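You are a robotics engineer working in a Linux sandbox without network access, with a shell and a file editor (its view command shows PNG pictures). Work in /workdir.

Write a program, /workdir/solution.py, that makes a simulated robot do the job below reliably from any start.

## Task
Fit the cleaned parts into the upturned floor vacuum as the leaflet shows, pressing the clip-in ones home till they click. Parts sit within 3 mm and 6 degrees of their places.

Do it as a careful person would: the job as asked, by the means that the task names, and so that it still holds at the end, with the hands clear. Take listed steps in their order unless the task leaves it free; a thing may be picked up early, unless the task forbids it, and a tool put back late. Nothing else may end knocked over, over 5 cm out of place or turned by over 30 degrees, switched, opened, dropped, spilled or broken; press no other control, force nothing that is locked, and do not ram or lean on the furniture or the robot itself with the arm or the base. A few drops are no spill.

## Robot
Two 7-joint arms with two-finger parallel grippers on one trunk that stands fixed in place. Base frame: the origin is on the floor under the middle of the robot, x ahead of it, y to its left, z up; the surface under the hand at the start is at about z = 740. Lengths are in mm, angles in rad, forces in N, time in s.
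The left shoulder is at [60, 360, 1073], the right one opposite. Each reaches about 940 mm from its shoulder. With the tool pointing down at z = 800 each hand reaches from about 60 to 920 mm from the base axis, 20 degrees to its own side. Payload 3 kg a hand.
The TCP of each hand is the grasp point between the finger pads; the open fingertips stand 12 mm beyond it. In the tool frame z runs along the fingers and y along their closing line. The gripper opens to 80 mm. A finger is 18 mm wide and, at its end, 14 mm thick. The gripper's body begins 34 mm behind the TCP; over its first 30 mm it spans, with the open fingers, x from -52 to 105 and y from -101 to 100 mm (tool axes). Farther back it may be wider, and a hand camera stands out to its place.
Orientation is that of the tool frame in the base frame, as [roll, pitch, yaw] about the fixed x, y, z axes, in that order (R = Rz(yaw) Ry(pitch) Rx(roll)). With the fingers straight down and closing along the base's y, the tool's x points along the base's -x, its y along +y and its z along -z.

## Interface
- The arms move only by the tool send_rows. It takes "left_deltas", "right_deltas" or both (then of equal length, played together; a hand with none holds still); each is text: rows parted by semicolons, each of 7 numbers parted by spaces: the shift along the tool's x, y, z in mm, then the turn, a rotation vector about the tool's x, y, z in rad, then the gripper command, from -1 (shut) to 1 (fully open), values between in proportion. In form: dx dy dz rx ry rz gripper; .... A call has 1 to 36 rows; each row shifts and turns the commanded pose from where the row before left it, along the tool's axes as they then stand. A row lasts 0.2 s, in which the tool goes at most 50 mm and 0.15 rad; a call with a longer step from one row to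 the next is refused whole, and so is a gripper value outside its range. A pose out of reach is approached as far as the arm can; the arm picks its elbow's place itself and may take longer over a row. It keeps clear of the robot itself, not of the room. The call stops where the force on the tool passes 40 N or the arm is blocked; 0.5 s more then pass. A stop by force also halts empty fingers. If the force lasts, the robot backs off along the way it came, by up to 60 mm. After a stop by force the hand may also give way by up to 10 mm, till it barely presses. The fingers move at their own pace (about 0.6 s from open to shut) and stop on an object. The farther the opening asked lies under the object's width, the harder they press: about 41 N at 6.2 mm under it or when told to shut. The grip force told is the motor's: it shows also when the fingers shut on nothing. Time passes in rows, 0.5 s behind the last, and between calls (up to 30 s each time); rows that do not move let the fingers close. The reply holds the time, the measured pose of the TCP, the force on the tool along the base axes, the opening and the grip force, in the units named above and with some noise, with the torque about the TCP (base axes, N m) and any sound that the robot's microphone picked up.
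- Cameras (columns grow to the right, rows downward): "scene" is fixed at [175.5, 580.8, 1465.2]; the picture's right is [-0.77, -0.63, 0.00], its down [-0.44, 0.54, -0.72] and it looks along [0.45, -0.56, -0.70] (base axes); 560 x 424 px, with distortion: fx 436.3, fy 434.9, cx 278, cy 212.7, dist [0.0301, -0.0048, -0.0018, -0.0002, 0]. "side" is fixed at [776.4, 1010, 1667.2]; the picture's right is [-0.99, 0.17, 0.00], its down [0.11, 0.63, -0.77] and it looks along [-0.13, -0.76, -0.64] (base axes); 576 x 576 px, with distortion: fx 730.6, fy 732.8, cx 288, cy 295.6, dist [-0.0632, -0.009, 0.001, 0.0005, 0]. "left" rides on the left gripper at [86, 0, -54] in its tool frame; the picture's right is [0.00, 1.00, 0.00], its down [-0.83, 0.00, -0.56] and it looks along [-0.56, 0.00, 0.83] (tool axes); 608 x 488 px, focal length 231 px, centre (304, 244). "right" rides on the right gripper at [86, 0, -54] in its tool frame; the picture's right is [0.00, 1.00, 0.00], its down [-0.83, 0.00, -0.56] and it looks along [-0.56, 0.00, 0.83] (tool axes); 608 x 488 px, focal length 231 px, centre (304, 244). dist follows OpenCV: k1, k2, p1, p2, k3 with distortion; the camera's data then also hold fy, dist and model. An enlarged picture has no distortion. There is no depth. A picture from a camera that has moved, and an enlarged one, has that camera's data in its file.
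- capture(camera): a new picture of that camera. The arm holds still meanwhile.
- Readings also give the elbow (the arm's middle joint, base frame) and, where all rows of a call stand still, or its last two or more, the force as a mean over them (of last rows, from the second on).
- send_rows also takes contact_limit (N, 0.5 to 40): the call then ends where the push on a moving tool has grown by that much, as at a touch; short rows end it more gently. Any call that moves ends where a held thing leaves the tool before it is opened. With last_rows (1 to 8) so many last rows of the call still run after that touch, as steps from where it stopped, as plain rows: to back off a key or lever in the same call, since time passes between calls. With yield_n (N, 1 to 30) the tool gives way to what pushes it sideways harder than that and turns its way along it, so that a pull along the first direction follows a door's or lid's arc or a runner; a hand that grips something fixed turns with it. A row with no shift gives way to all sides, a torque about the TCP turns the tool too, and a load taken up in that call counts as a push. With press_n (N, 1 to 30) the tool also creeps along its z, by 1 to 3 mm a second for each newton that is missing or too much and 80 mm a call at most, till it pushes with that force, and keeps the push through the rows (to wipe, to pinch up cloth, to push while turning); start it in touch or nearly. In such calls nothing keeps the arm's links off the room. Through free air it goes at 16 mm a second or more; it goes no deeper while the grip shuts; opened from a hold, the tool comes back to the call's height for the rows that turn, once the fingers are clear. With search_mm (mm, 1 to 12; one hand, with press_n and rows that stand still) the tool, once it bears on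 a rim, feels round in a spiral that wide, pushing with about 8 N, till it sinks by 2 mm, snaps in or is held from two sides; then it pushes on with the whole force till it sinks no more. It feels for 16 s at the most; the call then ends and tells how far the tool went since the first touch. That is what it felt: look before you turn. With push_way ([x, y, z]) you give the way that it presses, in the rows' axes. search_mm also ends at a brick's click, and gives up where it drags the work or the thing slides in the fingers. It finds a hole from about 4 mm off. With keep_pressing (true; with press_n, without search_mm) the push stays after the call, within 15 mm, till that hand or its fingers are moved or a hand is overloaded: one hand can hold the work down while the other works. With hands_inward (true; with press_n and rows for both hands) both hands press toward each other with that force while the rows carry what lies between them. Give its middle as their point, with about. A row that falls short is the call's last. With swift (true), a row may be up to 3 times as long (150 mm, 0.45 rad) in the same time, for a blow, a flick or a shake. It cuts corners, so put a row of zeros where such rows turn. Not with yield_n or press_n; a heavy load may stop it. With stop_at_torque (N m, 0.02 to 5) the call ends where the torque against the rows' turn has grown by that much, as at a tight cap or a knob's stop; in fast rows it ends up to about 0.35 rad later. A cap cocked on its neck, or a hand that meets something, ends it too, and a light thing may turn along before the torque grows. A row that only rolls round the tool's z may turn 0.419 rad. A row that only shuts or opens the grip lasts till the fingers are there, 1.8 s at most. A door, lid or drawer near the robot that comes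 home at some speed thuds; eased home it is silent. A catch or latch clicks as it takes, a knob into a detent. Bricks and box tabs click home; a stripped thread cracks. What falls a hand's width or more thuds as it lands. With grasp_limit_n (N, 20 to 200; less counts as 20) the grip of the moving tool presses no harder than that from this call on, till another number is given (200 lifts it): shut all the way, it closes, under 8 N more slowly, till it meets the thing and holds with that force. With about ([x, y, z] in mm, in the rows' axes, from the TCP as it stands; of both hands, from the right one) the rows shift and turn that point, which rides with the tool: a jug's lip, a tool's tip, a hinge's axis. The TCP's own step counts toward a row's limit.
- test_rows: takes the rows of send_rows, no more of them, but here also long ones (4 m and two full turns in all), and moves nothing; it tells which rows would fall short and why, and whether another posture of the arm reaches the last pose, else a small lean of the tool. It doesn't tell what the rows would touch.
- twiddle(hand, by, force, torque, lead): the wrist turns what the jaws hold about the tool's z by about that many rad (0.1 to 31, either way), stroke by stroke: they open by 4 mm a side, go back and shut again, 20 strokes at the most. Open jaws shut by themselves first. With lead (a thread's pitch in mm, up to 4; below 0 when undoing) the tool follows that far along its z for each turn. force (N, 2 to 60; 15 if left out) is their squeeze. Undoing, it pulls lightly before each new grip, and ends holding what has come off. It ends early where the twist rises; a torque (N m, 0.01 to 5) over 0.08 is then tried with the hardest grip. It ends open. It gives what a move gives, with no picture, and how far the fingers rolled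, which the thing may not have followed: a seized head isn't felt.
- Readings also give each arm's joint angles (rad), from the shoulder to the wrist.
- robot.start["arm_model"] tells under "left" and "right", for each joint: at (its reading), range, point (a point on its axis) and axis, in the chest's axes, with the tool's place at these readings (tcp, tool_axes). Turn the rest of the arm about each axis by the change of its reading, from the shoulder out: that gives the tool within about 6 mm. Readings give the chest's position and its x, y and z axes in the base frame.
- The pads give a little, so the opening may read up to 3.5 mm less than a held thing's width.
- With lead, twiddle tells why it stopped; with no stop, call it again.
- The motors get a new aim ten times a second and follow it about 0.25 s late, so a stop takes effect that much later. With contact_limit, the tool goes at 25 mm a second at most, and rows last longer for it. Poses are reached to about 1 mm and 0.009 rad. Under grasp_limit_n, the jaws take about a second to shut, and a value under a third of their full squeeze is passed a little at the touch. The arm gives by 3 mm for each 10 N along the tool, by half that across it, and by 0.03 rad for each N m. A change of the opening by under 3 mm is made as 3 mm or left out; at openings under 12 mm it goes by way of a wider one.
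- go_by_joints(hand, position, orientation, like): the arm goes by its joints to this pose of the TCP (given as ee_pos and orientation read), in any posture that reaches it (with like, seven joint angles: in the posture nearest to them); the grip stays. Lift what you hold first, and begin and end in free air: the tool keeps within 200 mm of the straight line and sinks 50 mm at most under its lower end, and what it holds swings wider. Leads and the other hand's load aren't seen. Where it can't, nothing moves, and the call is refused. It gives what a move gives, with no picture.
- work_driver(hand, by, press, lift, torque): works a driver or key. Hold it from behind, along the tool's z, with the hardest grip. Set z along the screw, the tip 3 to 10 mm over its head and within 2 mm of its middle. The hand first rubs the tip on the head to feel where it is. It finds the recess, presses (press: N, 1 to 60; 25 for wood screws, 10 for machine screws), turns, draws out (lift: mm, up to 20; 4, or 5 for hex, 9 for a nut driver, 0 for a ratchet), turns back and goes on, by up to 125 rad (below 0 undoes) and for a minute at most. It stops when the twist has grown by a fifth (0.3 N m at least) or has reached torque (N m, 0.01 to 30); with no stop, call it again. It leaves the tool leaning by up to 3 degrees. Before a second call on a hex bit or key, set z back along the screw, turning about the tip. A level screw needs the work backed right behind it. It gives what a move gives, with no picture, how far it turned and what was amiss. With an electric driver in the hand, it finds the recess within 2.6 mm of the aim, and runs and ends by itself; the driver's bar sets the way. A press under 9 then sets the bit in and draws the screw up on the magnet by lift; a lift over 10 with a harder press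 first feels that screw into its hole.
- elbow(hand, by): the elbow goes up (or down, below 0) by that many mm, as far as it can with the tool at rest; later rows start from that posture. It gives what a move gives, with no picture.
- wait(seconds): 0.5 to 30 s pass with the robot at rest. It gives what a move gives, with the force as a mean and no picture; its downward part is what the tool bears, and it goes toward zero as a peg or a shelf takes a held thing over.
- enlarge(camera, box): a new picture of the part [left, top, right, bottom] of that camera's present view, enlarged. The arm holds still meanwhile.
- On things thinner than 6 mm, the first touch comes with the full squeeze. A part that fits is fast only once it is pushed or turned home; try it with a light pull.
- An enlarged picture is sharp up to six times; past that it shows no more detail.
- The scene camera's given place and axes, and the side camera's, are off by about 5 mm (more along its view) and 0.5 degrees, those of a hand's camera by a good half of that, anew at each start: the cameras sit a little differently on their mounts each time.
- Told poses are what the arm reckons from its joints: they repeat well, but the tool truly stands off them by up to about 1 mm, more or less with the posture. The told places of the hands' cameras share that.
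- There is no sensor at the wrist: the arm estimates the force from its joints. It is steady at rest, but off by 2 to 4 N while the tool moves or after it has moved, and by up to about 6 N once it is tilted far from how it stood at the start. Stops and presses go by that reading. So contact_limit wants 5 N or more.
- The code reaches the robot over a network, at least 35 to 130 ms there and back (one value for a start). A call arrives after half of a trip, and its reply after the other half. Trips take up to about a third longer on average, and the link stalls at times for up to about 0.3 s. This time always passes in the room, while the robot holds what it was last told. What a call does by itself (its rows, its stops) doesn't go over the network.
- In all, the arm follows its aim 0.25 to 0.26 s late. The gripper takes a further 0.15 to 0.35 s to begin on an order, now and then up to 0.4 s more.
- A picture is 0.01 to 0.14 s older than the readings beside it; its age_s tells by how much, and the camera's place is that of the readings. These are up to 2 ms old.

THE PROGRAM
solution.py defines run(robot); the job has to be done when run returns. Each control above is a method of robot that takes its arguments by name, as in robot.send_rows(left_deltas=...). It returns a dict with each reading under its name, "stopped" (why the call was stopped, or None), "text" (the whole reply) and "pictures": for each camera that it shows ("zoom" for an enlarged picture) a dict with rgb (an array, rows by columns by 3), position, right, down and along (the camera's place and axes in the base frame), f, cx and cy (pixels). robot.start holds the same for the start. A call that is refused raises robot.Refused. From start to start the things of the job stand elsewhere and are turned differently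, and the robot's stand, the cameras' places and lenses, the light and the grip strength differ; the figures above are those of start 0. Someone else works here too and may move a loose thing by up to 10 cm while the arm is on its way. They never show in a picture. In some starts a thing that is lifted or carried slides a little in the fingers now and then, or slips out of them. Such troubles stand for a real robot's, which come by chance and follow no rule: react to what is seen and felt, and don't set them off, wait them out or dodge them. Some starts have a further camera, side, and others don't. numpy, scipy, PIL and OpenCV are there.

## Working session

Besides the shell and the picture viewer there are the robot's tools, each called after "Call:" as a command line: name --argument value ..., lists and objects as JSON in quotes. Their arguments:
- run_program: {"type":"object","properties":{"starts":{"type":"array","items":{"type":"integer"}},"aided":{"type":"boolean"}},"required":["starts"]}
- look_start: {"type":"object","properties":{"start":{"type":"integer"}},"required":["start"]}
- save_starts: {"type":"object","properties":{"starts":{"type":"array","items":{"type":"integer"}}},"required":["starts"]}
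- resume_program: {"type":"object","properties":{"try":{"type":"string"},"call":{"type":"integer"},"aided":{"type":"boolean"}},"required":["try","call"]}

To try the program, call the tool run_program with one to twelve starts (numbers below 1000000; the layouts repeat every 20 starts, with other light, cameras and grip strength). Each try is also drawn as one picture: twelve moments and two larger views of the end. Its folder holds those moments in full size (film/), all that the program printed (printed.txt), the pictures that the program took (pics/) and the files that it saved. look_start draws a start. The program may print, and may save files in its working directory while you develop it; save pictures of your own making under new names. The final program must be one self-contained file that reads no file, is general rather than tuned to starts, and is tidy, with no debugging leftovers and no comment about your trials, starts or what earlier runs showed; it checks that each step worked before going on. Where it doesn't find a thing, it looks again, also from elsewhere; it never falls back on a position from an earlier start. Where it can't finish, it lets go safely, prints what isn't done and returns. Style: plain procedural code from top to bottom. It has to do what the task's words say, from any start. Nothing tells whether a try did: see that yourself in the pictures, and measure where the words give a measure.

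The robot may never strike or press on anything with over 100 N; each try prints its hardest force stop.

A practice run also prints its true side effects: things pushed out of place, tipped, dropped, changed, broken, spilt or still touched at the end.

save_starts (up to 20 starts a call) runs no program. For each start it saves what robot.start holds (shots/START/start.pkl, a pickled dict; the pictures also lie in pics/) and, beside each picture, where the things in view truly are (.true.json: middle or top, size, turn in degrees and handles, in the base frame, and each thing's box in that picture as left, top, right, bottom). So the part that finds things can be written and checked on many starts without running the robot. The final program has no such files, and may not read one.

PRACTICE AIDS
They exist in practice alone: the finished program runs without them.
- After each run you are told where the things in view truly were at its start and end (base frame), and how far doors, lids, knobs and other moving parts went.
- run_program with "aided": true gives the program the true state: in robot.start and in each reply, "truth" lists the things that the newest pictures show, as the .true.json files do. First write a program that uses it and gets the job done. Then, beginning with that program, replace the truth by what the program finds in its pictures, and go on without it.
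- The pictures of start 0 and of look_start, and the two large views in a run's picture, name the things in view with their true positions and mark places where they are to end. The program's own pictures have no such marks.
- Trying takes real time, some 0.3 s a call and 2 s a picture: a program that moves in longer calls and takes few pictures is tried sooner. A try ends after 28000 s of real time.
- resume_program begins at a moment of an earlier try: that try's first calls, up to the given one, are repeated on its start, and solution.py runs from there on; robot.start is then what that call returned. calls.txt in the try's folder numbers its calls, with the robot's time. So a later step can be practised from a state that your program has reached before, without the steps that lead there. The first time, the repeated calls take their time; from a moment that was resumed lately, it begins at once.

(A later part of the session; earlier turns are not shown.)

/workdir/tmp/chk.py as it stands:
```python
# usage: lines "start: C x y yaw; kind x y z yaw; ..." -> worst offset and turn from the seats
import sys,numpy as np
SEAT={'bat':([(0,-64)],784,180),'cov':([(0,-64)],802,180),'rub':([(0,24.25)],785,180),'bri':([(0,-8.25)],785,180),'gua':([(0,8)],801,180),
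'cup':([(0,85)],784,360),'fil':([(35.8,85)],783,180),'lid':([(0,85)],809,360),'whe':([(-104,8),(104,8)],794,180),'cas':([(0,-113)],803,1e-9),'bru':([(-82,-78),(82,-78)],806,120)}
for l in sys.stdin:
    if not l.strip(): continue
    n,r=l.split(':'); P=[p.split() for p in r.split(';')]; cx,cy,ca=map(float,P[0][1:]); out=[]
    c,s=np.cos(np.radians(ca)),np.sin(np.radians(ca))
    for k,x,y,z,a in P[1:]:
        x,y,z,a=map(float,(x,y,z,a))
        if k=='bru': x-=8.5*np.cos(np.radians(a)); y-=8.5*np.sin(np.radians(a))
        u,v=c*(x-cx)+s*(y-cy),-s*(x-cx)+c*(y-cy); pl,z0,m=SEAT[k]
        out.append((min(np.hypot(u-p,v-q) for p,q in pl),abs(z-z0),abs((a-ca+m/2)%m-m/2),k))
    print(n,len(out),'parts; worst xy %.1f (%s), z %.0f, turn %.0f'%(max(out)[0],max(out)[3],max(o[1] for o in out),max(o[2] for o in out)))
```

Call:
run_program --starts '[232,233,234,235,236,237,238]'

```text
start 232: the program ran to its end; ended at 1188 s after 764 calls; force stops 0; side effects: none; picture: runs/048_start232/film.png
truly, at the start (base frame, mm): floor vacuum chassis middle [489.0, 40.0, 773.0], turned -90.0 degrees; bristle roller middle [309.0, 17.0, 754.0], turned -100.0 degrees; rubber roller middle [525.0, 275.0, 754.0], turned -33.0 degrees; battery pack middle [536.0, -152.0, 750.0], turned -94.0 degrees; dust cup middle [343.0, -187.0, 762.0], turned -126.0 degrees; pleated filter middle [460.0, -377.0, 757.0], turned 175.0 degrees; brush guard middle [494.0, 424.0, 746.0], turned -175.0 degrees; wheel unit middle [351.0, 293.0, 755.0], turned -37.0 degrees; wheel unit middle [669.0, 314.0, 755.0], turned 154.0 degrees; battery cover middle [531.0, -295.0, 747.0], turned -87.0 degrees; ball caster middle [359.0, -310.0, 752.0], turned 29.0 degrees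; corner brush middle [618.0, -172.0, 748.0], turned -60.0 degrees; corner brush middle [657.0, -303.0, 748.0], turned -45.0 degrees; dust cup lid middle [451.0, -189.0, 746.0], turned -99.0 degrees; caster stand middle [449.0, -305.0, 749.0], turned -90.0 degrees; leaflet middle [783.0, 13.0, 873.0], turned -89.0 degrees
truly, at the end (base frame, mm): floor vacuum chassis middle [489.0, 40.0, 773.0], turned -90.0 degrees; bristle roller middle [481.0, 40.0, 785.0], turned -90.0 degrees; rubber roller middle [513.0, 41.0, 785.0], turned -90.0 degrees; battery pack middle [425.0, 40.0, 784.0], turned -89.0 degrees; dust cup middle [574.0, 41.0, 784.0], turned -90.0 degrees; pleated filter middle [573.0, 6.0, 783.0], turned 90.0 degrees; brush guard middle [497.0, 40.0, 801.0], turned -90.0 degrees; wheel unit middle [497.0, -64.0, 794.0], turned -90.0 degrees; wheel unit middle [496.0, 144.0, 794.0], turned -90.0 degrees; battery cover middle [425.0, 40.0, 802.0], turned 90.0 degrees; ball caster middle [376.0, 40.0, 803.0], turned -147.0 degrees; corner brush middle [411.0, -51.0, 806.0], turned -90.0 degrees; corner brush middle [418.0, 126.0, 806.0], turned 30.0 degrees; dust cup lid middle [574.0, 41.0, 809.0], turned -89.0 degrees; green label bottle middle [444.0, -530.0, 800.0], turned -90.0 degrees
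All parts are fitted.

start 233: the program ran to its end; ended at 1167 s after 767 calls; force stops 1, the hardest at 40 N; side effects: none; picture: runs/048_start233/film.png
truly, at the start (base frame, mm): floor vacuum chassis middle [539.0, 90.0, 773.0], turned -90.0 degrees; bristle roller middle [366.0, 241.0, 754.0], turned -89.0 degrees; rubber roller middle [463.0, 401.0, 754.0], turned -92.0 degrees; battery pack middle [787.0, -245.0, 750.0], turned 14.0 degrees; dust cup middle [416.0, -124.0, 762.0], turned -75.0 degrees; pleated filter middle [392.0, -260.0, 757.0], turned -34.0 degrees; brush guard middle [580.0, 420.0, 746.0], turned -93.0 degrees; wheel unit middle [384.0, 379.0, 755.0], turned -71.0 degrees; wheel unit middle [599.0, 264.0, 755.0], turned -61.0 degrees; battery cover middle [597.0, -145.0, 747.0], turned -95.0 degrees; ball caster middle [335.0, -165.0, 752.0], turned 20.0 degrees; corner brush middle [681.0, -154.0, 748.0], turned -167.0 degrees; corner brush middle [632.0, -277.0, 748.0], turned 36.0 degrees; dust cup lid middle [507.0, -149.0, 746.0], turned -85.0 degrees; caster stand middle [499.0, -255.0, 749.0], turned -90.0 degrees; red label bottle middle [579.0, -400.0, 800.0], turned -90.0 degrees
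truly, at the end (base frame, mm): floor vacuum chassis middle [539.0, 90.0, 773.0], turned -90.0 degrees; bristle roller middle [531.0, 91.0, 785.0], turned -90.0 degrees; rubber roller middle [563.0, 91.0, 785.0], turned 90.0 degrees; battery pack middle [475.0, 91.0, 784.0], turned -89.0 degrees; dust cup middle [623.0, 90.0, 784.0], turned -90.0 degrees; pleated filter middle [624.0, 55.0, 783.0], turned 90.0 degrees; brush guard middle [547.0, 90.0, 801.0], turned -90.0 degrees; wheel unit middle [547.0, -14.0, 794.0], turned -90.0 degrees; wheel unit middle [546.0, 194.0, 794.0], turned -90.0 degrees; battery cover middle [475.0, 90.0, 802.0], turned -90.0 degrees; ball caster middle [426.0, 90.0, 803.0], turned -149.0 degrees; corner brush middle [468.0, 176.0, 806.0], turned 31.0 degrees; corner brush middle [468.0, 12.0, 806.0], turned 30.0 degrees; dust cup lid middle [623.0, 90.0, 809.0], turned -90.0 degrees
All parts are fitted.

start 234: the program ran to its end; ended at 1106 s after 699 calls; force stops 3, the hardest at 40 N; side effects: none; picture: runs/048_start234/film.png
truly, at the start (base frame, mm): floor vacuum chassis middle [511.0, 19.0, 773.0], turned -88.0 degrees; bristle roller middle [382.0, 268.0, 754.0], turned -125.0 degrees; rubber roller middle [676.0, 289.0, 754.0], turned 177.0 degrees; battery pack middle [342.0, -284.0, 750.0], turned -154.0 degrees; dust cup middle [308.0, -100.0, 762.0], turned -101.0 degrees; pleated filter middle [475.0, -429.0, 757.0], turned -57.0 degrees; brush guard middle [523.0, 270.0, 746.0], turned -98.0 degrees; wheel unit middle [730.0, 373.0, 755.0], turned 45.0 degrees; wheel unit middle [629.0, 220.0, 755.0], turned 88.0 degrees; battery cover middle [529.0, -335.0, 747.0], turned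 -90.0 degrees; ball caster middle [536.0, -407.0, 752.0], turned 107.0 degrees; corner brush middle [625.0, -210.0, 748.0], turned -140.0 degrees; corner brush middle [710.0, -336.0, 748.0], turned 94.0 degrees; dust cup lid middle [453.0, -201.0, 746.0], turned -104.0 degrees; caster stand middle [449.0, -355.0, 749.0], turned -90.0 degrees; red label bottle middle [529.0, -500.0, 800.0], turned -90.0 degrees
truly, at the end (base frame, mm): floor vacuum chassis middle [511.0, 20.0, 773.0], turned -88.0 degrees; bristle roller middle [503.0, 19.0, 785.0], turned 92.0 degrees; rubber roller middle [535.0, 21.0, 785.0], turned -88.0 degrees; battery pack middle [447.0, 17.0, 784.0], turned -87.0 degrees; dust cup middle [596.0, 23.0, 784.0], turned -88.0 degrees; pleated filter middle [596.0, -13.0, 783.0], turned -88.0 degrees; brush guard middle [519.0, 20.0, 801.0], turned -88.0 degrees; wheel unit middle [514.0, 124.0, 794.0], turned -88.0 degrees; wheel unit middle [523.0, -84.0, 794.0], turned -88.0 degrees; battery cover middle [447.0, 17.0, 802.0], turned -88.0 degrees; ball caster middle [398.0, 15.0, 803.0], turned 92.0 degrees; corner brush middle [436.0, -74.0, 806.0], turned -88.0 degrees; corner brush middle [422.0, 102.0, 806.0], turned 153.0 degrees; dust cup lid middle [596.0, 23.0, 809.0], turned -88.0 degrees; green label bottle middle [444.0, -580.0, 800.0], turned -90.0 degrees; trigger head middle [427.0, -495.0, 772.0], turned 0.0 degrees
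All parts are fitted.

start 235: the program ran to its end; ended at 1293 s after 843 calls; force stops 1, the hardest at 40 N; side effects: none; picture: runs/048_start235/film.png
truly, at the start (base frame, mm): floor vacuum chassis middle [477.0, -51.0, 773.0], turned -91.0 degrees; bristle roller middle [294.0, 26.0, 754.0], turned -83.0 degrees; rubber roller middle [441.0, 244.0, 754.0], turned -95.0 degrees; battery pack middle [521.0, -282.0, 750.0], turned -86.0 degrees; dust cup middle [348.0, -434.0, 762.0], turned -105.0 degrees; pleated filter middle [344.0, -259.0, 757.0], turned -68.0 degrees; brush guard middle [550.0, 247.0, 746.0], turned -77.0 degrees; wheel unit middle [655.0, 126.0, 755.0], turned 0.0 degrees; wheel unit middle [348.0, 173.0, 755.0], turned 53.0 degrees; battery cover middle [518.0, -403.0, 747.0], turned -98.0 degrees; ball caster middle [299.0, -182.0, 752.0], turned 56.0 degrees; corner brush middle [620.0, -251.0, 748.0], turned -65.0 degrees; corner brush middle [766.0, -367.0, 748.0], turned -17.0 degrees; dust cup lid middle [429.0, -276.0, 746.0], turned -95.0 degrees; red label bottle middle [529.0, -550.0, 800.0], turned -90.0 degrees; trigger head middle [427.0, -545.0, 772.0], turned 0.0 degrees
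truly, at the end (base frame, mm): floor vacuum chassis middle [477.0, -50.0, 773.0], turned -90.0 degrees; bristle roller middle [469.0, -50.0, 785.0], turned -90.0 degrees; rubber roller middle [500.0, -49.0, 785.0], turned -90.0 degrees; battery pack middle [413.0, -50.0, 784.0], turned -90.0 degrees; dust cup middle [562.0, -50.0, 784.0], turned -90.0 degrees; pleated filter middle [563.0, -85.0, 783.0], turned 90.0 degrees; brush guard middle [485.0, -50.0, 801.0], turned -90.0 degrees; wheel unit middle [485.0, -154.0, 794.0], turned -90.0 degrees; wheel unit middle [485.0, 54.0, 794.0], turned -90.0 degrees; battery cover middle [413.0, -50.0, 802.0], turned -90.0 degrees; ball caster middle [364.0, -49.0, 803.0], turned 142.0 degrees; corner brush middle [399.0, 24.0, 806.0], turned -90.0 degrees; corner brush middle [399.0, -140.0, 806.0], turned -90.0 degrees; dust cup lid middle [562.0, -50.0, 809.0], turned -90.0 degrees; green label bottle middle [444.0, -630.0, 800.0], turned -90.0 degrees; trigger head middle [427.0, -545.0, 772.0], turned 0.0 degrees
All parts are fitted.

start 236: the program ran to its end; ended at 1053 s after 733 calls; force stops 0; side effects: none; picture: runs/048_start236/film.png
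truly, at the start (base frame, mm): floor vacuum chassis middle [535.0, 63.0, 773.0], turned -8.0 degrees; bristle roller middle [442.0, 309.0, 754.0], turned 89.0 degrees; rubber roller middle [532.0, 314.0, 754.0], turned -77.0 degrees; battery pack middle [682.0, -167.0, 750.0], turned -158.0 degrees; dust cup middle [469.0, -176.0, 762.0], turned -89.0 degrees; pleated filter middle [400.0, -294.0, 757.0], turned 90.0 degrees; brush guard middle [632.0, 336.0, 746.0], turned -91.0 degrees; wheel unit middle [713.0, 321.0, 770.0], turned -8.0 degrees; wheel unit middle [878.0, 300.0, 755.0], turned -43.0 degrees; battery cover middle [611.0, -313.0, 747.0], turned 89.0 degrees; ball caster middle [718.0, -262.0, 752.0], turned -165.0 degrees; corner brush middle [379.0, -213.0, 748.0], turned 112.0 degrees; corner brush middle [794.0, -345.0, 748.0], turned -25.0 degrees; dust cup lid middle [595.0, -169.0, 746.0], turned -83.0 degrees; caster stand middle [549.0, -305.0, 749.0], turned -90.0 degrees; trigger head middle [527.0, -445.0, 772.0], turned 0.0 degrees
truly, at the end (base frame, mm): floor vacuum chassis middle [535.0, 63.0, 773.0], turned -8.0 degrees; bristle roller middle [535.0, 55.0, 785.0], turned -8.0 degrees; rubber roller middle [539.0, 87.0, 785.0], turned -8.0 degrees; battery pack middle [527.0, -1.0, 784.0], turned -8.0 degrees; dust cup middle [546.0, 147.0, 784.0], turned -8.0 degrees; pleated filter middle [580.0, 141.0, 783.0], turned 172.0 degrees; brush guard middle [536.0, 71.0, 801.0], turned 172.0 degrees; wheel unit middle [639.0, 57.0, 794.0], turned -8.0 degrees; wheel unit middle [433.0, 85.0, 794.0], turned -8.0 degrees; battery cover middle [527.0, 0.0, 802.0], turned 172.0 degrees; ball caster middle [520.0, -49.0, 803.0],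 turned -78.0 degrees; corner brush middle [438.0, -10.0, 806.0], turned -128.0 degrees; corner brush middle [603.0, -18.0, 806.0], turned 113.0 degrees; dust cup lid middle [546.0, 147.0, 809.0], turned -8.0 degrees
All parts are fitted.

start 237: the program ran to its end; ended at 1003 s after 670 calls; force stops 0; side effects: none; picture: runs/048_start237/film.png
truly, at the start (base frame, mm): floor vacuum chassis middle [687.0, 24.0, 773.0], turned -88.0 degrees; bristle roller middle [499.0, 265.0, 754.0], turned 81.0 degrees; rubber roller middle [568.0, 272.0, 754.0], turned 95.0 degrees; battery pack middle [674.0, -374.0, 751.0], turned 0.0 degrees; dust cup middle [476.0, -172.0, 762.0], turned -125.0 degrees; pleated filter middle [480.0, -362.0, 757.0], turned -138.0 degrees; brush guard middle [695.0, 291.0, 746.0], turned -78.0 degrees; wheel unit middle [820.0, 343.0, 755.0], turned 57.0 degrees; wheel unit middle [705.0, 446.0, 755.0], turned -71.0 degrees; battery cover middle [722.0, -306.0, 747.0], turned -1.0 degrees; ball caster middle [486.0, -40.0, 752.0], turned 144.0 degrees; corner brush middle [678.0, -187.0, 748.0], turned 103.0 degrees; corner brush middle [893.0, -268.0, 748.0], turned -26.0 degrees; dust cup lid middle [585.0, -194.0, 746.0], turned -87.0 degrees; caster stand middle [599.0, -305.0, 749.0], turned -90.0 degrees; trigger head middle [577.0, -445.0, 772.0], turned 0.0 degrees
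truly, at the end (base frame, mm): floor vacuum chassis middle [687.0, 24.0, 773.0], turned -88.0 degrees; bristle roller middle [679.0, 24.0, 785.0], turned 92.0 degrees; rubber roller middle [712.0, 25.0, 785.0], turned 92.0 degrees; battery pack middle [622.0, 23.0, 784.0], turned 92.0 degrees; dust cup middle [771.0, 27.0, 784.0], turned -88.0 degrees; pleated filter middle [772.0, -8.0, 783.0], turned 91.0 degrees; brush guard middle [695.0, 24.0, 801.0], turned -88.0 degrees; wheel unit middle [698.0, -80.0, 794.0], turned -88.0 degrees; wheel unit middle [692.0, 128.0, 794.0], turned -88.0 degrees; battery cover middle [623.0, 22.0, 802.0], turned 92.0 degrees; ball caster middle [574.0, 21.0, 803.0], turned -101.0 degrees; corner brush middle [599.0, 108.0, 806.0], turned 152.0 degrees; corner brush middle [619.0, -56.0, 806.0], turned 31.0 degrees; dust cup lid middle [771.0, 27.0, 809.0], turned -88.0 degrees
All parts are fitted.

start 238: the program ran to its end; ended at 1127 s after 733 calls; force stops 0; side effects: none; picture: runs/048_start238/film.png
truly, at the start (base frame, mm): floor vacuum chassis middle [589.0, 140.0, 773.0], turned -90.0 degrees; bristle roller middle [407.0, 375.0, 754.0], turned -94.0 degrees; rubber roller middle [494.0, 391.0, 754.0], turned -103.0 degrees; battery pack middle [627.0, -274.0, 751.0], turned 131.0 degrees; dust cup middle [408.0, -38.0, 762.0], turned -88.0 degrees; pleated filter middle [528.0, -138.0, 757.0], turned -27.0 degrees; brush guard middle [623.0, 385.0, 746.0], turned -95.0 degrees; wheel unit middle [737.0, 458.0, 755.0], turned 103.0 degrees; wheel unit middle [759.0, 156.0, 755.0], turned -2.0 degrees; battery cover middle [630.0, -167.0, 747.0], turned 5.0 degrees; ball caster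 middle [479.0, -44.0, 752.0], turned -175.0 degrees; corner brush middle [715.0, -73.0, 748.0], turned -79.0 degrees; corner brush middle [861.0, -170.0, 748.0], turned 138.0 degrees; dust cup lid middle [447.0, -218.0, 746.0], turned 97.0 degrees; red label bottle middle [629.0, -350.0, 800.0], turned -90.0 degrees; caster stand middle [549.0, -205.0, 749.0], turned -90.0 degrees
truly, at the end (base frame, mm): floor vacuum chassis middle [590.0, 140.0, 773.0], turned -90.0 degrees; bristle roller middle [582.0, 141.0, 785.0], turned -90.0 degrees; rubber roller middle [614.0, 140.0, 785.0], turned -90.0 degrees; battery pack middle [526.0, 140.0, 784.0], turned 90.0 degrees; dust cup middle [675.0, 140.0, 784.0], turned -90.0 degrees; pleated filter middle [674.0, 104.0, 783.0], turned 90.0 degrees; brush guard middle [598.0, 140.0, 801.0], turned -90.0 degrees; wheel unit middle [597.0, 36.0, 794.0], turned -90.0 degrees; wheel unit middle [598.0, 244.0, 794.0], turned -90.0 degrees; battery cover middle [526.0, 140.0, 802.0], turned -90.0 degrees; ball caster middle [477.0, 141.0, 803.0], turned 90.0 degrees; corner brush middle [511.0, 50.0, 806.0], turned -90.0 degrees; corner brush middle [512.0, 214.0, 806.0], turned -91.0 degrees; dust cup lid middle [675.0, 140.0, 809.0], turned -90.0 degrees
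All parts are fitted.
```

```bash
cd /workdir; cmp solution.py tmp/final_048.py && echo same; python3 tmp/chk.py <<'E'
232: C 489 40 -90; bri 481 40 785 -90; rub 513 41 785 -90; bat 425 40 784 -89; cup 574 41 784 -90; fil 573 6 783 90; gua 497 40 801 -90; whe 497 -64 794 -90; whe 496 144 794 -90; cov 425 40 802 90; cas 376 40 803 0; bru 411 -51 806 -90; bru 418 126 806 30; lid 574 41 809 -89
233: C 539 90 -90; bri 531 91 785 -90; rub 563 91 785 90; bat 475 91 784 -89; cup 623 90 784 -90; fil 624 55 783 90; gua 547 90 801 -90; whe 547 -14 794 -90; whe 546 194 794 -90; cov 475 90 802 -90; cas 426 90 803 0; bru 468 176 806 31; bru 468 12 806 30; lid 623 90 809 -90
234: C 511 20 -88; bri 503 19 785 92; rub 535 21 785 -88; bat 447 17 784 -87; cup 596 23 784 -88; fil 596 -13 783 -88; gua 519 20 801 -88; whe 514 124 794 -88; whe 523 -84 794 -88; cov 447 17 802 -88; cas 398 15 803 0; bru 436 -74 806 -88; bru 422 102 806 153; lid 596 23 809 -88
235: C 477 -50 -90; bri 469 -50 785 -90; rub 500 -49 785 -90; bat 413 -50 784 -90; cup 562 -50 784 -90; fil 563 -85 783 90; gua 485 -50 801 -90; whe 485 -154 794 -90; whe 485 54 794 -90; cov 413 -50 802 -90; cas 364 -49 803 0; bru 399 24 806 -90; bru 399 -140 806 -90; lid 562 -50 809 -90
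236: C 535 63 -8; bri 535 55 785 -8; rub 539 87 785 -8; bat 527 -1 784 -8; cup 546 147 784 -8; fil 580 141 783 172; gua 536 71 801 172; whe 639 57 794 -8; whe 433 85 794 -8; cov 527 0 802 172; cas 520 -49 803 0; bru 438 -10 806 -128; bru 603 -18 806 113; lid 546 147 809 -8
237: C 687 24 -88; bri 679 24 785 92; rub 712 25 785 92; bat 622 23 784 92; cup 771 27 784 -88; fil 772 -8 783 91; gua 695 24 801 -88; whe 698 -80 794 -88; whe 692 128 794 -88; cov 623 22 802 92; cas 574 21 803 0; bru 599 108 806 152; bru 619 -56 806 31; lid 771 27 809 -88
238: C 590 140 -90; bri 582 141 785 -90; rub 614 140 785 -90; bat 526 140 784 90; cup 675 140 784 -90; fil 674 104 783 90; gua 598 140 801 -90; whe 597 36 794 -90; whe 598 244 794 -90; cov 526 140 802 -90; cas 477 141 803 0; bru 511 50 806 -90; bru 512 214 806 -91; lid 675 140 809 -90
E
```

```text
same
232 13 parts; worst xy 2.1 (fil), z 0, turn 1
233 13 parts; worst xy 1.0 (bri), z 0, turn 1
234 13 parts; worst xy 1.4 (whe), z 0, turn 1
235 13 parts; worst xy 1.6 (rub), z 0, turn 0
236 13 parts; worst xy 2.6 (fil), z 0, turn 1
237 13 parts; worst xy 1.6 (bat), z 0, turn 1
238 13 parts; worst xy 1.1 (bru), z 0, turn 1
```

Call:
run_program --starts '[239,240,241,242,243]'

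```text
start 239: the program ran to its end; ended at 1038 s after 721 calls; force stops 1, the hardest at 40 N; side effects: none; picture: runs/049_start239/film.png
truly, at the start (base frame, mm): floor vacuum chassis middle [585.0, 142.0, 773.0], turned -86.0 degrees; bristle roller middle [422.0, 395.0, 754.0], turned -90.0 degrees; rubber roller middle [487.0, 433.0, 754.0], turned -75.0 degrees; battery pack middle [373.0, 45.0, 750.0], turned 19.0 degrees; dust cup middle [425.0, -96.0, 762.0], turned -81.0 degrees; pleated filter middle [379.0, -228.0, 757.0], turned 2.0 degrees; brush guard middle [658.0, 474.0, 746.0], turned -6.0 degrees; wheel unit middle [608.0, 360.0, 755.0], turned -65.0 degrees; wheel unit middle [350.0, 334.0, 755.0], turned -86.0 degrees; battery cover middle [578.0, -228.0, 747.0], turned -73.0 degrees; ball caster middle [336.0, -149.0, 752.0], turned -101.0 degrees; corner brush middle [796.0, -139.0, 748.0], turned -119.0 degrees; corner brush middle [772.0, -259.0, 748.0], turned 117.0 degrees; dust cup lid middle [574.0, -96.0, 746.0], turned -80.0 degrees; red label bottle middle [579.0, -350.0, 800.0], turned -90.0 degrees; caster stand middle [499.0, -205.0, 749.0], turned -90.0 degrees
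truly, at the end (base frame, mm): floor vacuum chassis middle [587.0, 142.0, 773.0], turned -86.0 degrees; bristle roller middle [579.0, 142.0, 785.0], turned 94.0 degrees; rubber roller middle [611.0, 143.0, 785.0], turned -86.0 degrees; battery pack middle [523.0, 138.0, 784.0], turned 94.0 degrees; dust cup middle [672.0, 147.0, 784.0], turned -86.0 degrees; pleated filter middle [675.0, 112.0, 783.0], turned -86.0 degrees; brush guard middle [595.0, 142.0, 801.0], turned -86.0 degrees; wheel unit middle [588.0, 246.0, 794.0], turned 94.0 degrees; wheel unit middle [602.0, 39.0, 794.0], turned 94.0 degrees; battery cover middle [523.0, 137.0, 802.0], turned 94.0 degrees; ball caster middle [474.0, 134.0, 803.0], turned 94.0 degrees; corner brush middle [504.0, 210.0, 806.0], turned -86.0 degrees; corner brush middle [508.0, 58.0, 806.0], turned 154.0 degrees; dust cup lid middle [672.0, 147.0, 809.0], turned -86.0 degrees
All parts are fitted.

start 240: the program ran to its end; ended at 962 s after 649 calls; force stops 0; side effects: none; picture: runs/049_start240/film.png
truly, at the start (base frame, mm): floor vacuum chassis middle [650.0, -17.0, 773.0], turned -88.0 degrees; bristle roller middle [521.0, 329.0, 754.0], turned -116.0 degrees; rubber roller middle [448.0, -6.0, 754.0], turned -97.0 degrees; battery pack middle [666.0, -227.0, 750.0], turned -119.0 degrees; dust cup middle [553.0, -235.0, 762.0], turned 68.0 degrees; pleated filter middle [498.0, -427.0, 757.0], turned 80.0 degrees; brush guard middle [680.0, 235.0, 746.0], turned -80.0 degrees; wheel unit middle [511.0, 195.0, 755.0], turned -24.0 degrees; wheel unit middle [795.0, 328.0, 755.0], turned -30.0 degrees; battery cover middle [687.0, -348.0, 747.0], turned -75.0 degrees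; ball caster middle [462.0, -351.0, 752.0], turned -58.0 degrees; corner brush middle [770.0, -225.0, 748.0], turned -66.0 degrees; corner brush middle [833.0, -360.0, 748.0], turned -94.0 degrees; dust cup lid middle [459.0, -182.0, 746.0], turned -94.0 degrees; trigger head middle [577.0, -495.0, 772.0], turned 0.0 degrees; caster stand middle [599.0, -355.0, 749.0], turned -90.0 degrees
truly, at the end (base frame, mm): floor vacuum chassis middle [651.0, -17.0, 773.0], turned -89.0 degrees; bristle roller middle [643.0, -17.0, 785.0], turned -89.0 degrees; rubber roller middle [675.0, -16.0, 785.0], turned -88.0 degrees; battery pack middle [586.0, -18.0, 784.0], turned -89.0 degrees; dust cup middle [735.0, -15.0, 784.0], turned -88.0 degrees; pleated filter middle [736.0, -50.0, 783.0], turned -87.0 degrees; brush guard middle [659.0, -17.0, 801.0], turned -88.0 degrees; wheel unit middle [656.0, 87.0, 794.0], turned -89.0 degrees; wheel unit middle [661.0, -121.0, 794.0], turned -89.0 degrees; battery cover middle [587.0, -19.0, 802.0], turned 92.0 degrees; ball caster middle [538.0, -20.0, 803.0], turned 151.0 degrees; corner brush middle [567.0, -97.0, 806.0], turned 151.0 degrees; corner brush middle [571.0, 55.0, 806.0], turned -89.0 degrees; dust cup lid middle [735.0, -15.0, 809.0], turned -88.0 degrees
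All parts are fitted.

start 241: the program ran to its end; ended at 1146 s after 769 calls; force stops 0; side effects: none; picture: runs/049_start241/film.png
truly, at the start (base frame, mm): floor vacuum chassis middle [522.0, 166.0, 773.0], turned -91.0 degrees; bristle roller middle [315.0, 171.0, 754.0], turned -97.0 degrees; rubber roller middle [362.0, 347.0, 754.0], turned -169.0 degrees; battery pack middle [539.0, -31.0, 750.0], turned -87.0 degrees; dust cup middle [371.0, -77.0, 762.0], turned -91.0 degrees; pleated filter middle [305.0, -166.0, 757.0], turned 174.0 degrees; brush guard middle [478.0, 440.0, 746.0], turned 178.0 degrees; wheel unit middle [632.0, 422.0, 755.0], turned -67.0 degrees; wheel unit middle [337.0, 438.0, 755.0], turned -30.0 degrees; battery cover middle [543.0, -215.0, 747.0], turned -95.0 degrees; ball caster middle [292.0, -81.0, 752.0], turned 113.0 degrees; corner brush middle [632.0, -33.0, 748.0], turned -62.0 degrees; corner brush middle [719.0, -188.0, 748.0], turned 123.0 degrees; dust cup lid middle [463.0, -62.0, 746.0], turned -96.0 degrees; red label bottle middle [529.0, -350.0, 800.0], turned -90.0 degrees; trigger head middle [427.0, -345.0, 772.0], turned 0.0 degrees
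truly, at the end (base frame, mm): floor vacuum chassis middle [523.0, 166.0, 773.0], turned -91.0 degrees; bristle roller middle [514.0, 167.0, 785.0], turned -91.0 degrees; rubber roller middle [547.0, 166.0, 785.0], turned 89.0 degrees; battery pack middle [459.0, 168.0, 784.0], turned -92.0 degrees; dust cup middle [608.0, 164.0, 784.0], turned -91.0 degrees; pleated filter middle [607.0, 129.0, 783.0], turned -90.0 degrees; brush guard middle [531.0, 166.0, 801.0], turned 89.0 degrees; wheel unit middle [533.0, 270.0, 794.0], turned 88.0 degrees; wheel unit middle [528.0, 62.0, 794.0], turned -91.0 degrees; battery cover middle [459.0, 167.0, 802.0], turned -91.0 degrees; ball caster middle [410.0, 168.0, 803.0], turned 145.0 degrees; corner brush middle [443.0, 77.0, 806.0], turned -91.0 degrees; corner brush middle [446.0, 241.0, 806.0], turned -91.0 degrees; dust cup lid middle [608.0, 164.0, 809.0], turned -91.0 degrees; yellow label bottle middle [444.0, -920.0, 800.0], turned -90.0 degrees
All parts are fitted.

start 242: the program ran to its end; ended at 918 s after 624 calls; force stops 0; side effects: none; picture: runs/049_start242/film.png
truly, at the start (base frame, mm): floor vacuum chassis middle [555.0, 117.0, 773.0], turned -89.0 degrees; bristle roller middle [337.0, 111.0, 754.0], turned -101.0 degrees; rubber roller middle [407.0, 364.0, 754.0], turned -97.0 degrees; battery pack middle [459.0, -319.0, 751.0], turned -173.0 degrees; dust cup middle [424.0, -135.0, 762.0], turned -90.0 degrees; pleated filter middle [520.0, -193.0, 757.0], turned 104.0 degrees; brush guard middle [550.0, 362.0, 746.0], turned -108.0 degrees; wheel unit middle [655.0, 388.0, 770.0], turned -10.0 degrees; wheel unit middle [711.0, 476.0, 755.0], turned -122.0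 degrees; battery cover middle [608.0, -242.0, 747.0], turned -43.0 degrees; ball caster middle [515.0, -117.0, 752.0], turned 88.0 degrees; corner brush middle [356.0, -27.0, 748.0], turned 96.0 degrees; corner brush middle [792.0, -187.0, 748.0], turned -119.0 degrees; dust cup lid middle [345.0, -186.0, 746.0], turned 95.0 degrees; trigger head middle [477.0, -395.0, 772.0], turned 0.0 degrees; red label bottle middle [579.0, -400.0, 800.0], turned -90.0 degrees
truly, at the end (base frame, mm): floor vacuum chassis middle [556.0, 117.0, 773.0], turned -89.0 degrees; bristle roller middle [548.0, 117.0, 785.0], turned 91.0 degrees; rubber roller middle [580.0, 118.0, 785.0], turned -89.0 degrees; battery pack middle [492.0, 116.0, 784.0], turned 91.0 degrees; dust cup middle [641.0, 118.0, 784.0], turned -89.0 degrees; pleated filter middle [642.0, 83.0, 783.0], turned -89.0 degrees; brush guard middle [564.0, 117.0, 801.0], turned 91.0 degrees; wheel unit middle [562.0, 221.0, 794.0], turned 91.0 degrees; wheel unit middle [565.0, 13.0, 794.0], turned 91.0 degrees; battery cover middle [492.0, 116.0, 802.0], turned -89.0 degrees; ball caster middle [443.0, 115.0, 803.0], turned 140.0 degrees; corner brush middle [486.0, 38.0, 806.0], turned 31.0 degrees; corner brush middle [483.0, 202.0, 806.0], turned 31.0 degrees; dust cup lid middle [641.0, 118.0, 809.0], turned -89.0 degrees
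All parts are fitted.

start 243: the program ran to its end; ended at 1157 s after 777 calls; force stops 0; side effects: none; picture: runs/049_start243/film.png
truly, at the start (base frame, mm): floor vacuum chassis middle [416.0, 87.0, 773.0], turned 0.0 degrees; bristle roller middle [339.0, 393.0, 754.0], turned 130.0 degrees; rubber roller middle [444.0, 379.0, 754.0], turned -87.0 degrees; battery pack middle [607.0, 7.0, 750.0], turned -1.0 degrees; dust cup middle [380.0, -169.0, 762.0], turned -90.0 degrees; pleated filter middle [318.0, -118.0, 757.0], turned 6.0 degrees; brush guard middle [524.0, 365.0, 746.0], turned -90.0 degrees; wheel unit middle [612.0, 161.0, 755.0], turned -78.0 degrees; wheel unit middle [625.0, 293.0, 755.0], turned -25.0 degrees; battery cover middle [548.0, -236.0, 747.0], turned -81.0 degrees; ball caster middle [460.0, -311.0, 752.0], turned 145.0 degrees; corner brush middle [619.0, -104.0, 748.0], turned -70.0 degrees; corner brush middle [740.0, -239.0, 748.0], turned -150.0 degrees; dust cup lid middle [452.0, -131.0, 746.0], turned -92.0 degrees; red label bottle middle [529.0, -400.0, 800.0], turned -90.0 degrees; caster stand middle [449.0, -255.0, 749.0], turned -90.0 degrees
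truly, at the end (base frame, mm): floor vacuum chassis middle [414.0, 89.0, 773.0], turned 0.0 degrees; bristle roller middle [415.0, 81.0, 785.0], turned 180.0 degrees; rubber roller middle [414.0, 113.0, 785.0], turned 0.0 degrees; battery pack middle [413.0, 25.0, 784.0], turned 0.0 degrees; dust cup middle [415.0, 174.0, 784.0], turned 0.0 degrees; pleated filter middle [451.0, 175.0, 783.0], turned 0.0 degrees; brush guard middle [414.0, 97.0, 801.0], turned 0.0 degrees; wheel unit middle [518.0, 97.0, 794.0], turned 0.0 degrees; wheel unit middle [310.0, 98.0, 794.0], turned 180.0 degrees; battery cover middle [414.0, 25.0, 802.0], turned 180.0 degrees; ball caster middle [413.0, -24.0, 803.0], turned -85.0 degrees; corner brush middle [491.0, 18.0, 806.0], turned 120.0 degrees; corner brush middle [327.0, 5.0, 806.0], turned -120.0 degrees; dust cup lid middle [415.0, 174.0, 809.0], turned 0.0 degrees
All parts are fitted.
```

```bash
cd /workdir; cmp solution.py tmp/final_048.py && echo same; python3 tmp/chk.py <<'E'
239: C 587 142 -86; bri 579 142 785 94; rub 611 143 785 -86; bat 523 138 784 94; cup 672 147 784 -86; fil 675 112 783 -86; gua 595 142 801 -86; whe 588 246 794 94; whe 602 39 794 94; cov 523 137 802 94; cas 474 134 803 0; bru 504 210 806 -86; bru 508 58 806 154; lid 672 147 809 -86
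240: C 651 -17 -89; bri 643 -17 785 -89; rub 675 -16 785 -88; bat 586 -18 784 -89; cup 735 -15 784 -88; fil 736 -50 783 -87; gua 659 -17 801 -88; whe 656 87 794 -89; whe 661 -121 794 -89; cov 587 -19 802 92; cas 538 -20 803 0; bru 567 -97 806 151; bru 571 55 806 -89; lid 735 -15 809 -88
241: C 523 166 -91; bri 514 167 785 -91; rub 547 166 785 89; bat 459 168 784 -92; cup 608 164 784 -91; fil 607 129 783 -90; gua 531 166 801 89; whe 533 270 794 88; whe 528 62 794 -91; cov 459 167 802 -91; cas 410 168 803 0; bru 443 77 806 -91; bru 446 241 806 -91; lid 608 164 809 -91
242: C 556 117 -89; bri 548 117 785 91; rub 580 118 785 -89; bat 492 116 784 91; cup 641 118 784 -89; fil 642 83 783 -89; gua 564 117 801 91; whe 562 221 794 91; whe 565 13 794 91; cov 492 116 802 -89; cas 443 115 803 0; bru 486 38 806 31; bru 483 202 806 31; lid 641 118 809 -89
243: C 414 89 0; bri 415 81 785 180; rub 414 113 785 0; bat 413 25 784 0; cup 415 174 784 0; fil 451 175 783 0; gua 414 97 801 0; whe 518 97 794 0; whe 310 98 794 180; cov 414 25 802 180; cas 413 -24 803 0; bru 491 18 806 120; bru 327 5 806 -120; lid 415 174 809 0
E
# surveys (many plain pictures in a row) and re-searches show up in the saved pictures
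for d in runs/04[89]_start*; do printf "%s:%s " ${d##*start} $(ls $d/pics/*_zoom.png | wc -l); done; echo; grep -c "" solution.py; grep -n -E "^(import|from) " solution.py; sed -n 1,12p solution.py
```

```text
same
239 13 parts; worst xy 1.0 (lid), z 0, turn 0
240 13 parts; worst xy 1.4 (fil), z 0, turn 2
241 13 parts; worst xy 1.2 (whe), z 0, turn 1
242 13 parts; worst xy 0.9 (bru), z 0, turn 0
243 13 parts; worst xy 1.6 (fil), z 0, turn 0
232:76 233:78 234:61 235:84 236:71 237:62 238:70 239:71 240:59 241:80 242:58 243:78 
1930
6:import cv2
7:import numpy as np
8:from scipy.ndimage import gaussian_filter1d
9:from scipy.spatial import ConvexHull
10:from scipy.spatial.transform import Rotation
"""Fits the loose parts into the upturned floor vacuum in the order of its leaflet.

Lengths are in mm and angles in degrees. Poses are 4 x 4 matrices. A part's own frame has its
origin under its middle and lies parallel to the chassis' frame once the part is fitted.
"""
import cv2
import numpy as np
from scipy.ndimage import gaussian_filter1d
from scipy.spatial import ConvexHull
from scipy.spatial.transform import Rotation
```

View /workdir/runs/049_start243/film.png

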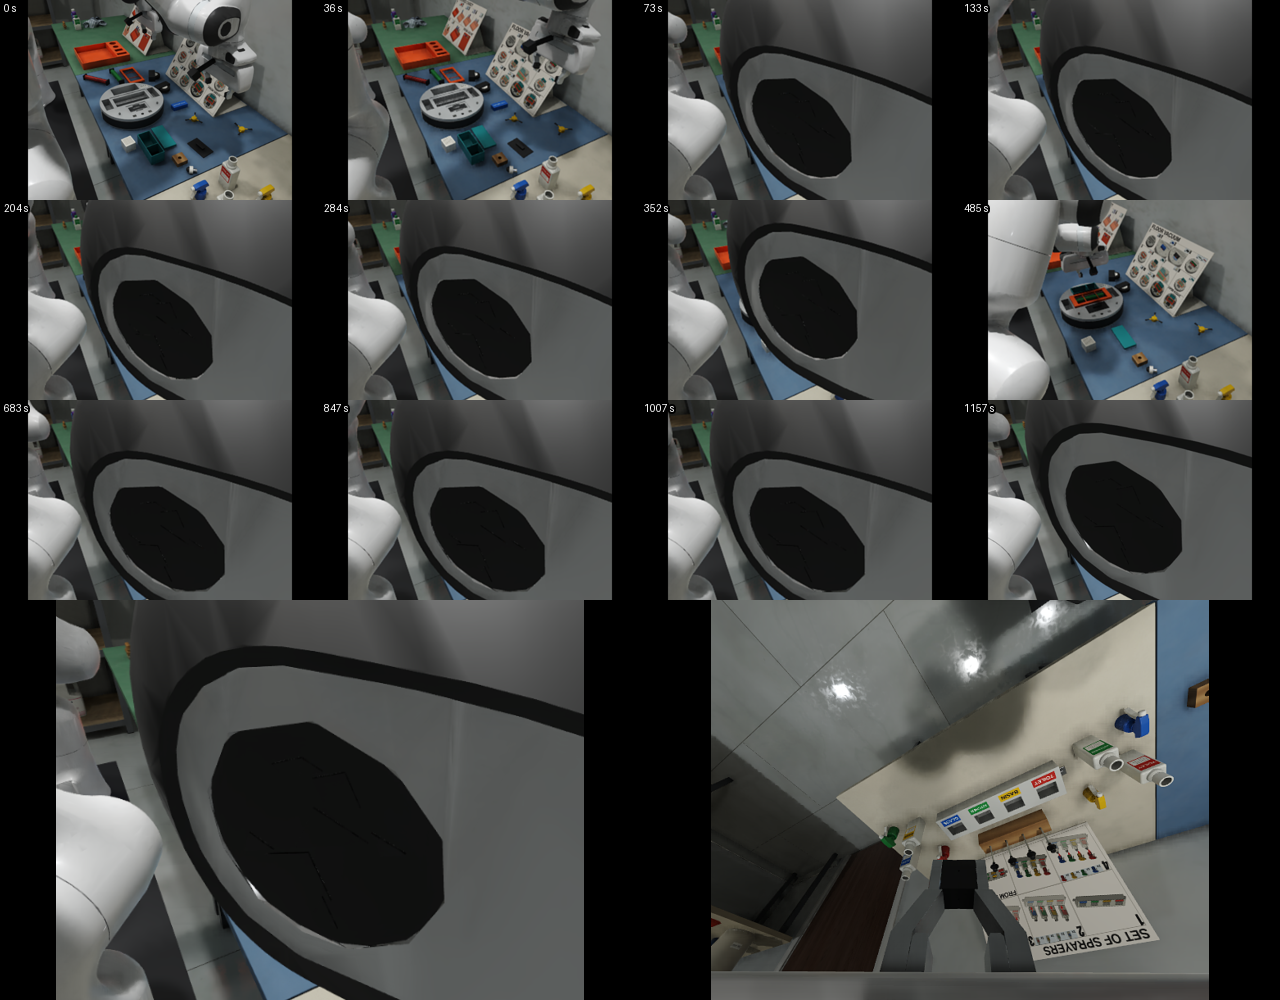

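```bash
cd /workdir && cmp solution.py tmp/final_048.py && echo SAME && python3 -c "import ast;ast.parse(open('solution.py').read());print('parses')" && wc -l solution.py && grep -nE "open\(|pickle|truth|np\.load|imread|imwrite" solution.py | head; ls runs | tail -14; for d in $(ls -d runs/*start23[2-9] runs/*start24[0-3] 2>/dev/null); do echo "== $d"; cat $d/printed.txt 2>/dev/null | tail -5; done
```

```text
SAME
parses
1930 solution.py
047_start230
047_start231
048_start232
048_start233
048_start234
048_start235
048_start236
048_start237
048_start238
049_start239
049_start240
049_start241
049_start242
049_start243
== runs/048_start232
All parts are fitted.
== runs/048_start233
All parts are fitted.
== runs/048_start234
All parts are fitted.
== runs/048_start235
All parts are fitted.
== runs/048_start236
All parts are fitted.
== runs/048_start237
All parts are fitted.
== runs/048_start238
All parts are fitted.
== runs/049_start239
All parts are fitted.
== runs/049_start240
All parts are fitted.
== runs/049_start241
All parts are fitted.
== runs/049_start242
All parts are fitted.
== runs/049_start243
All parts are fitted.
```

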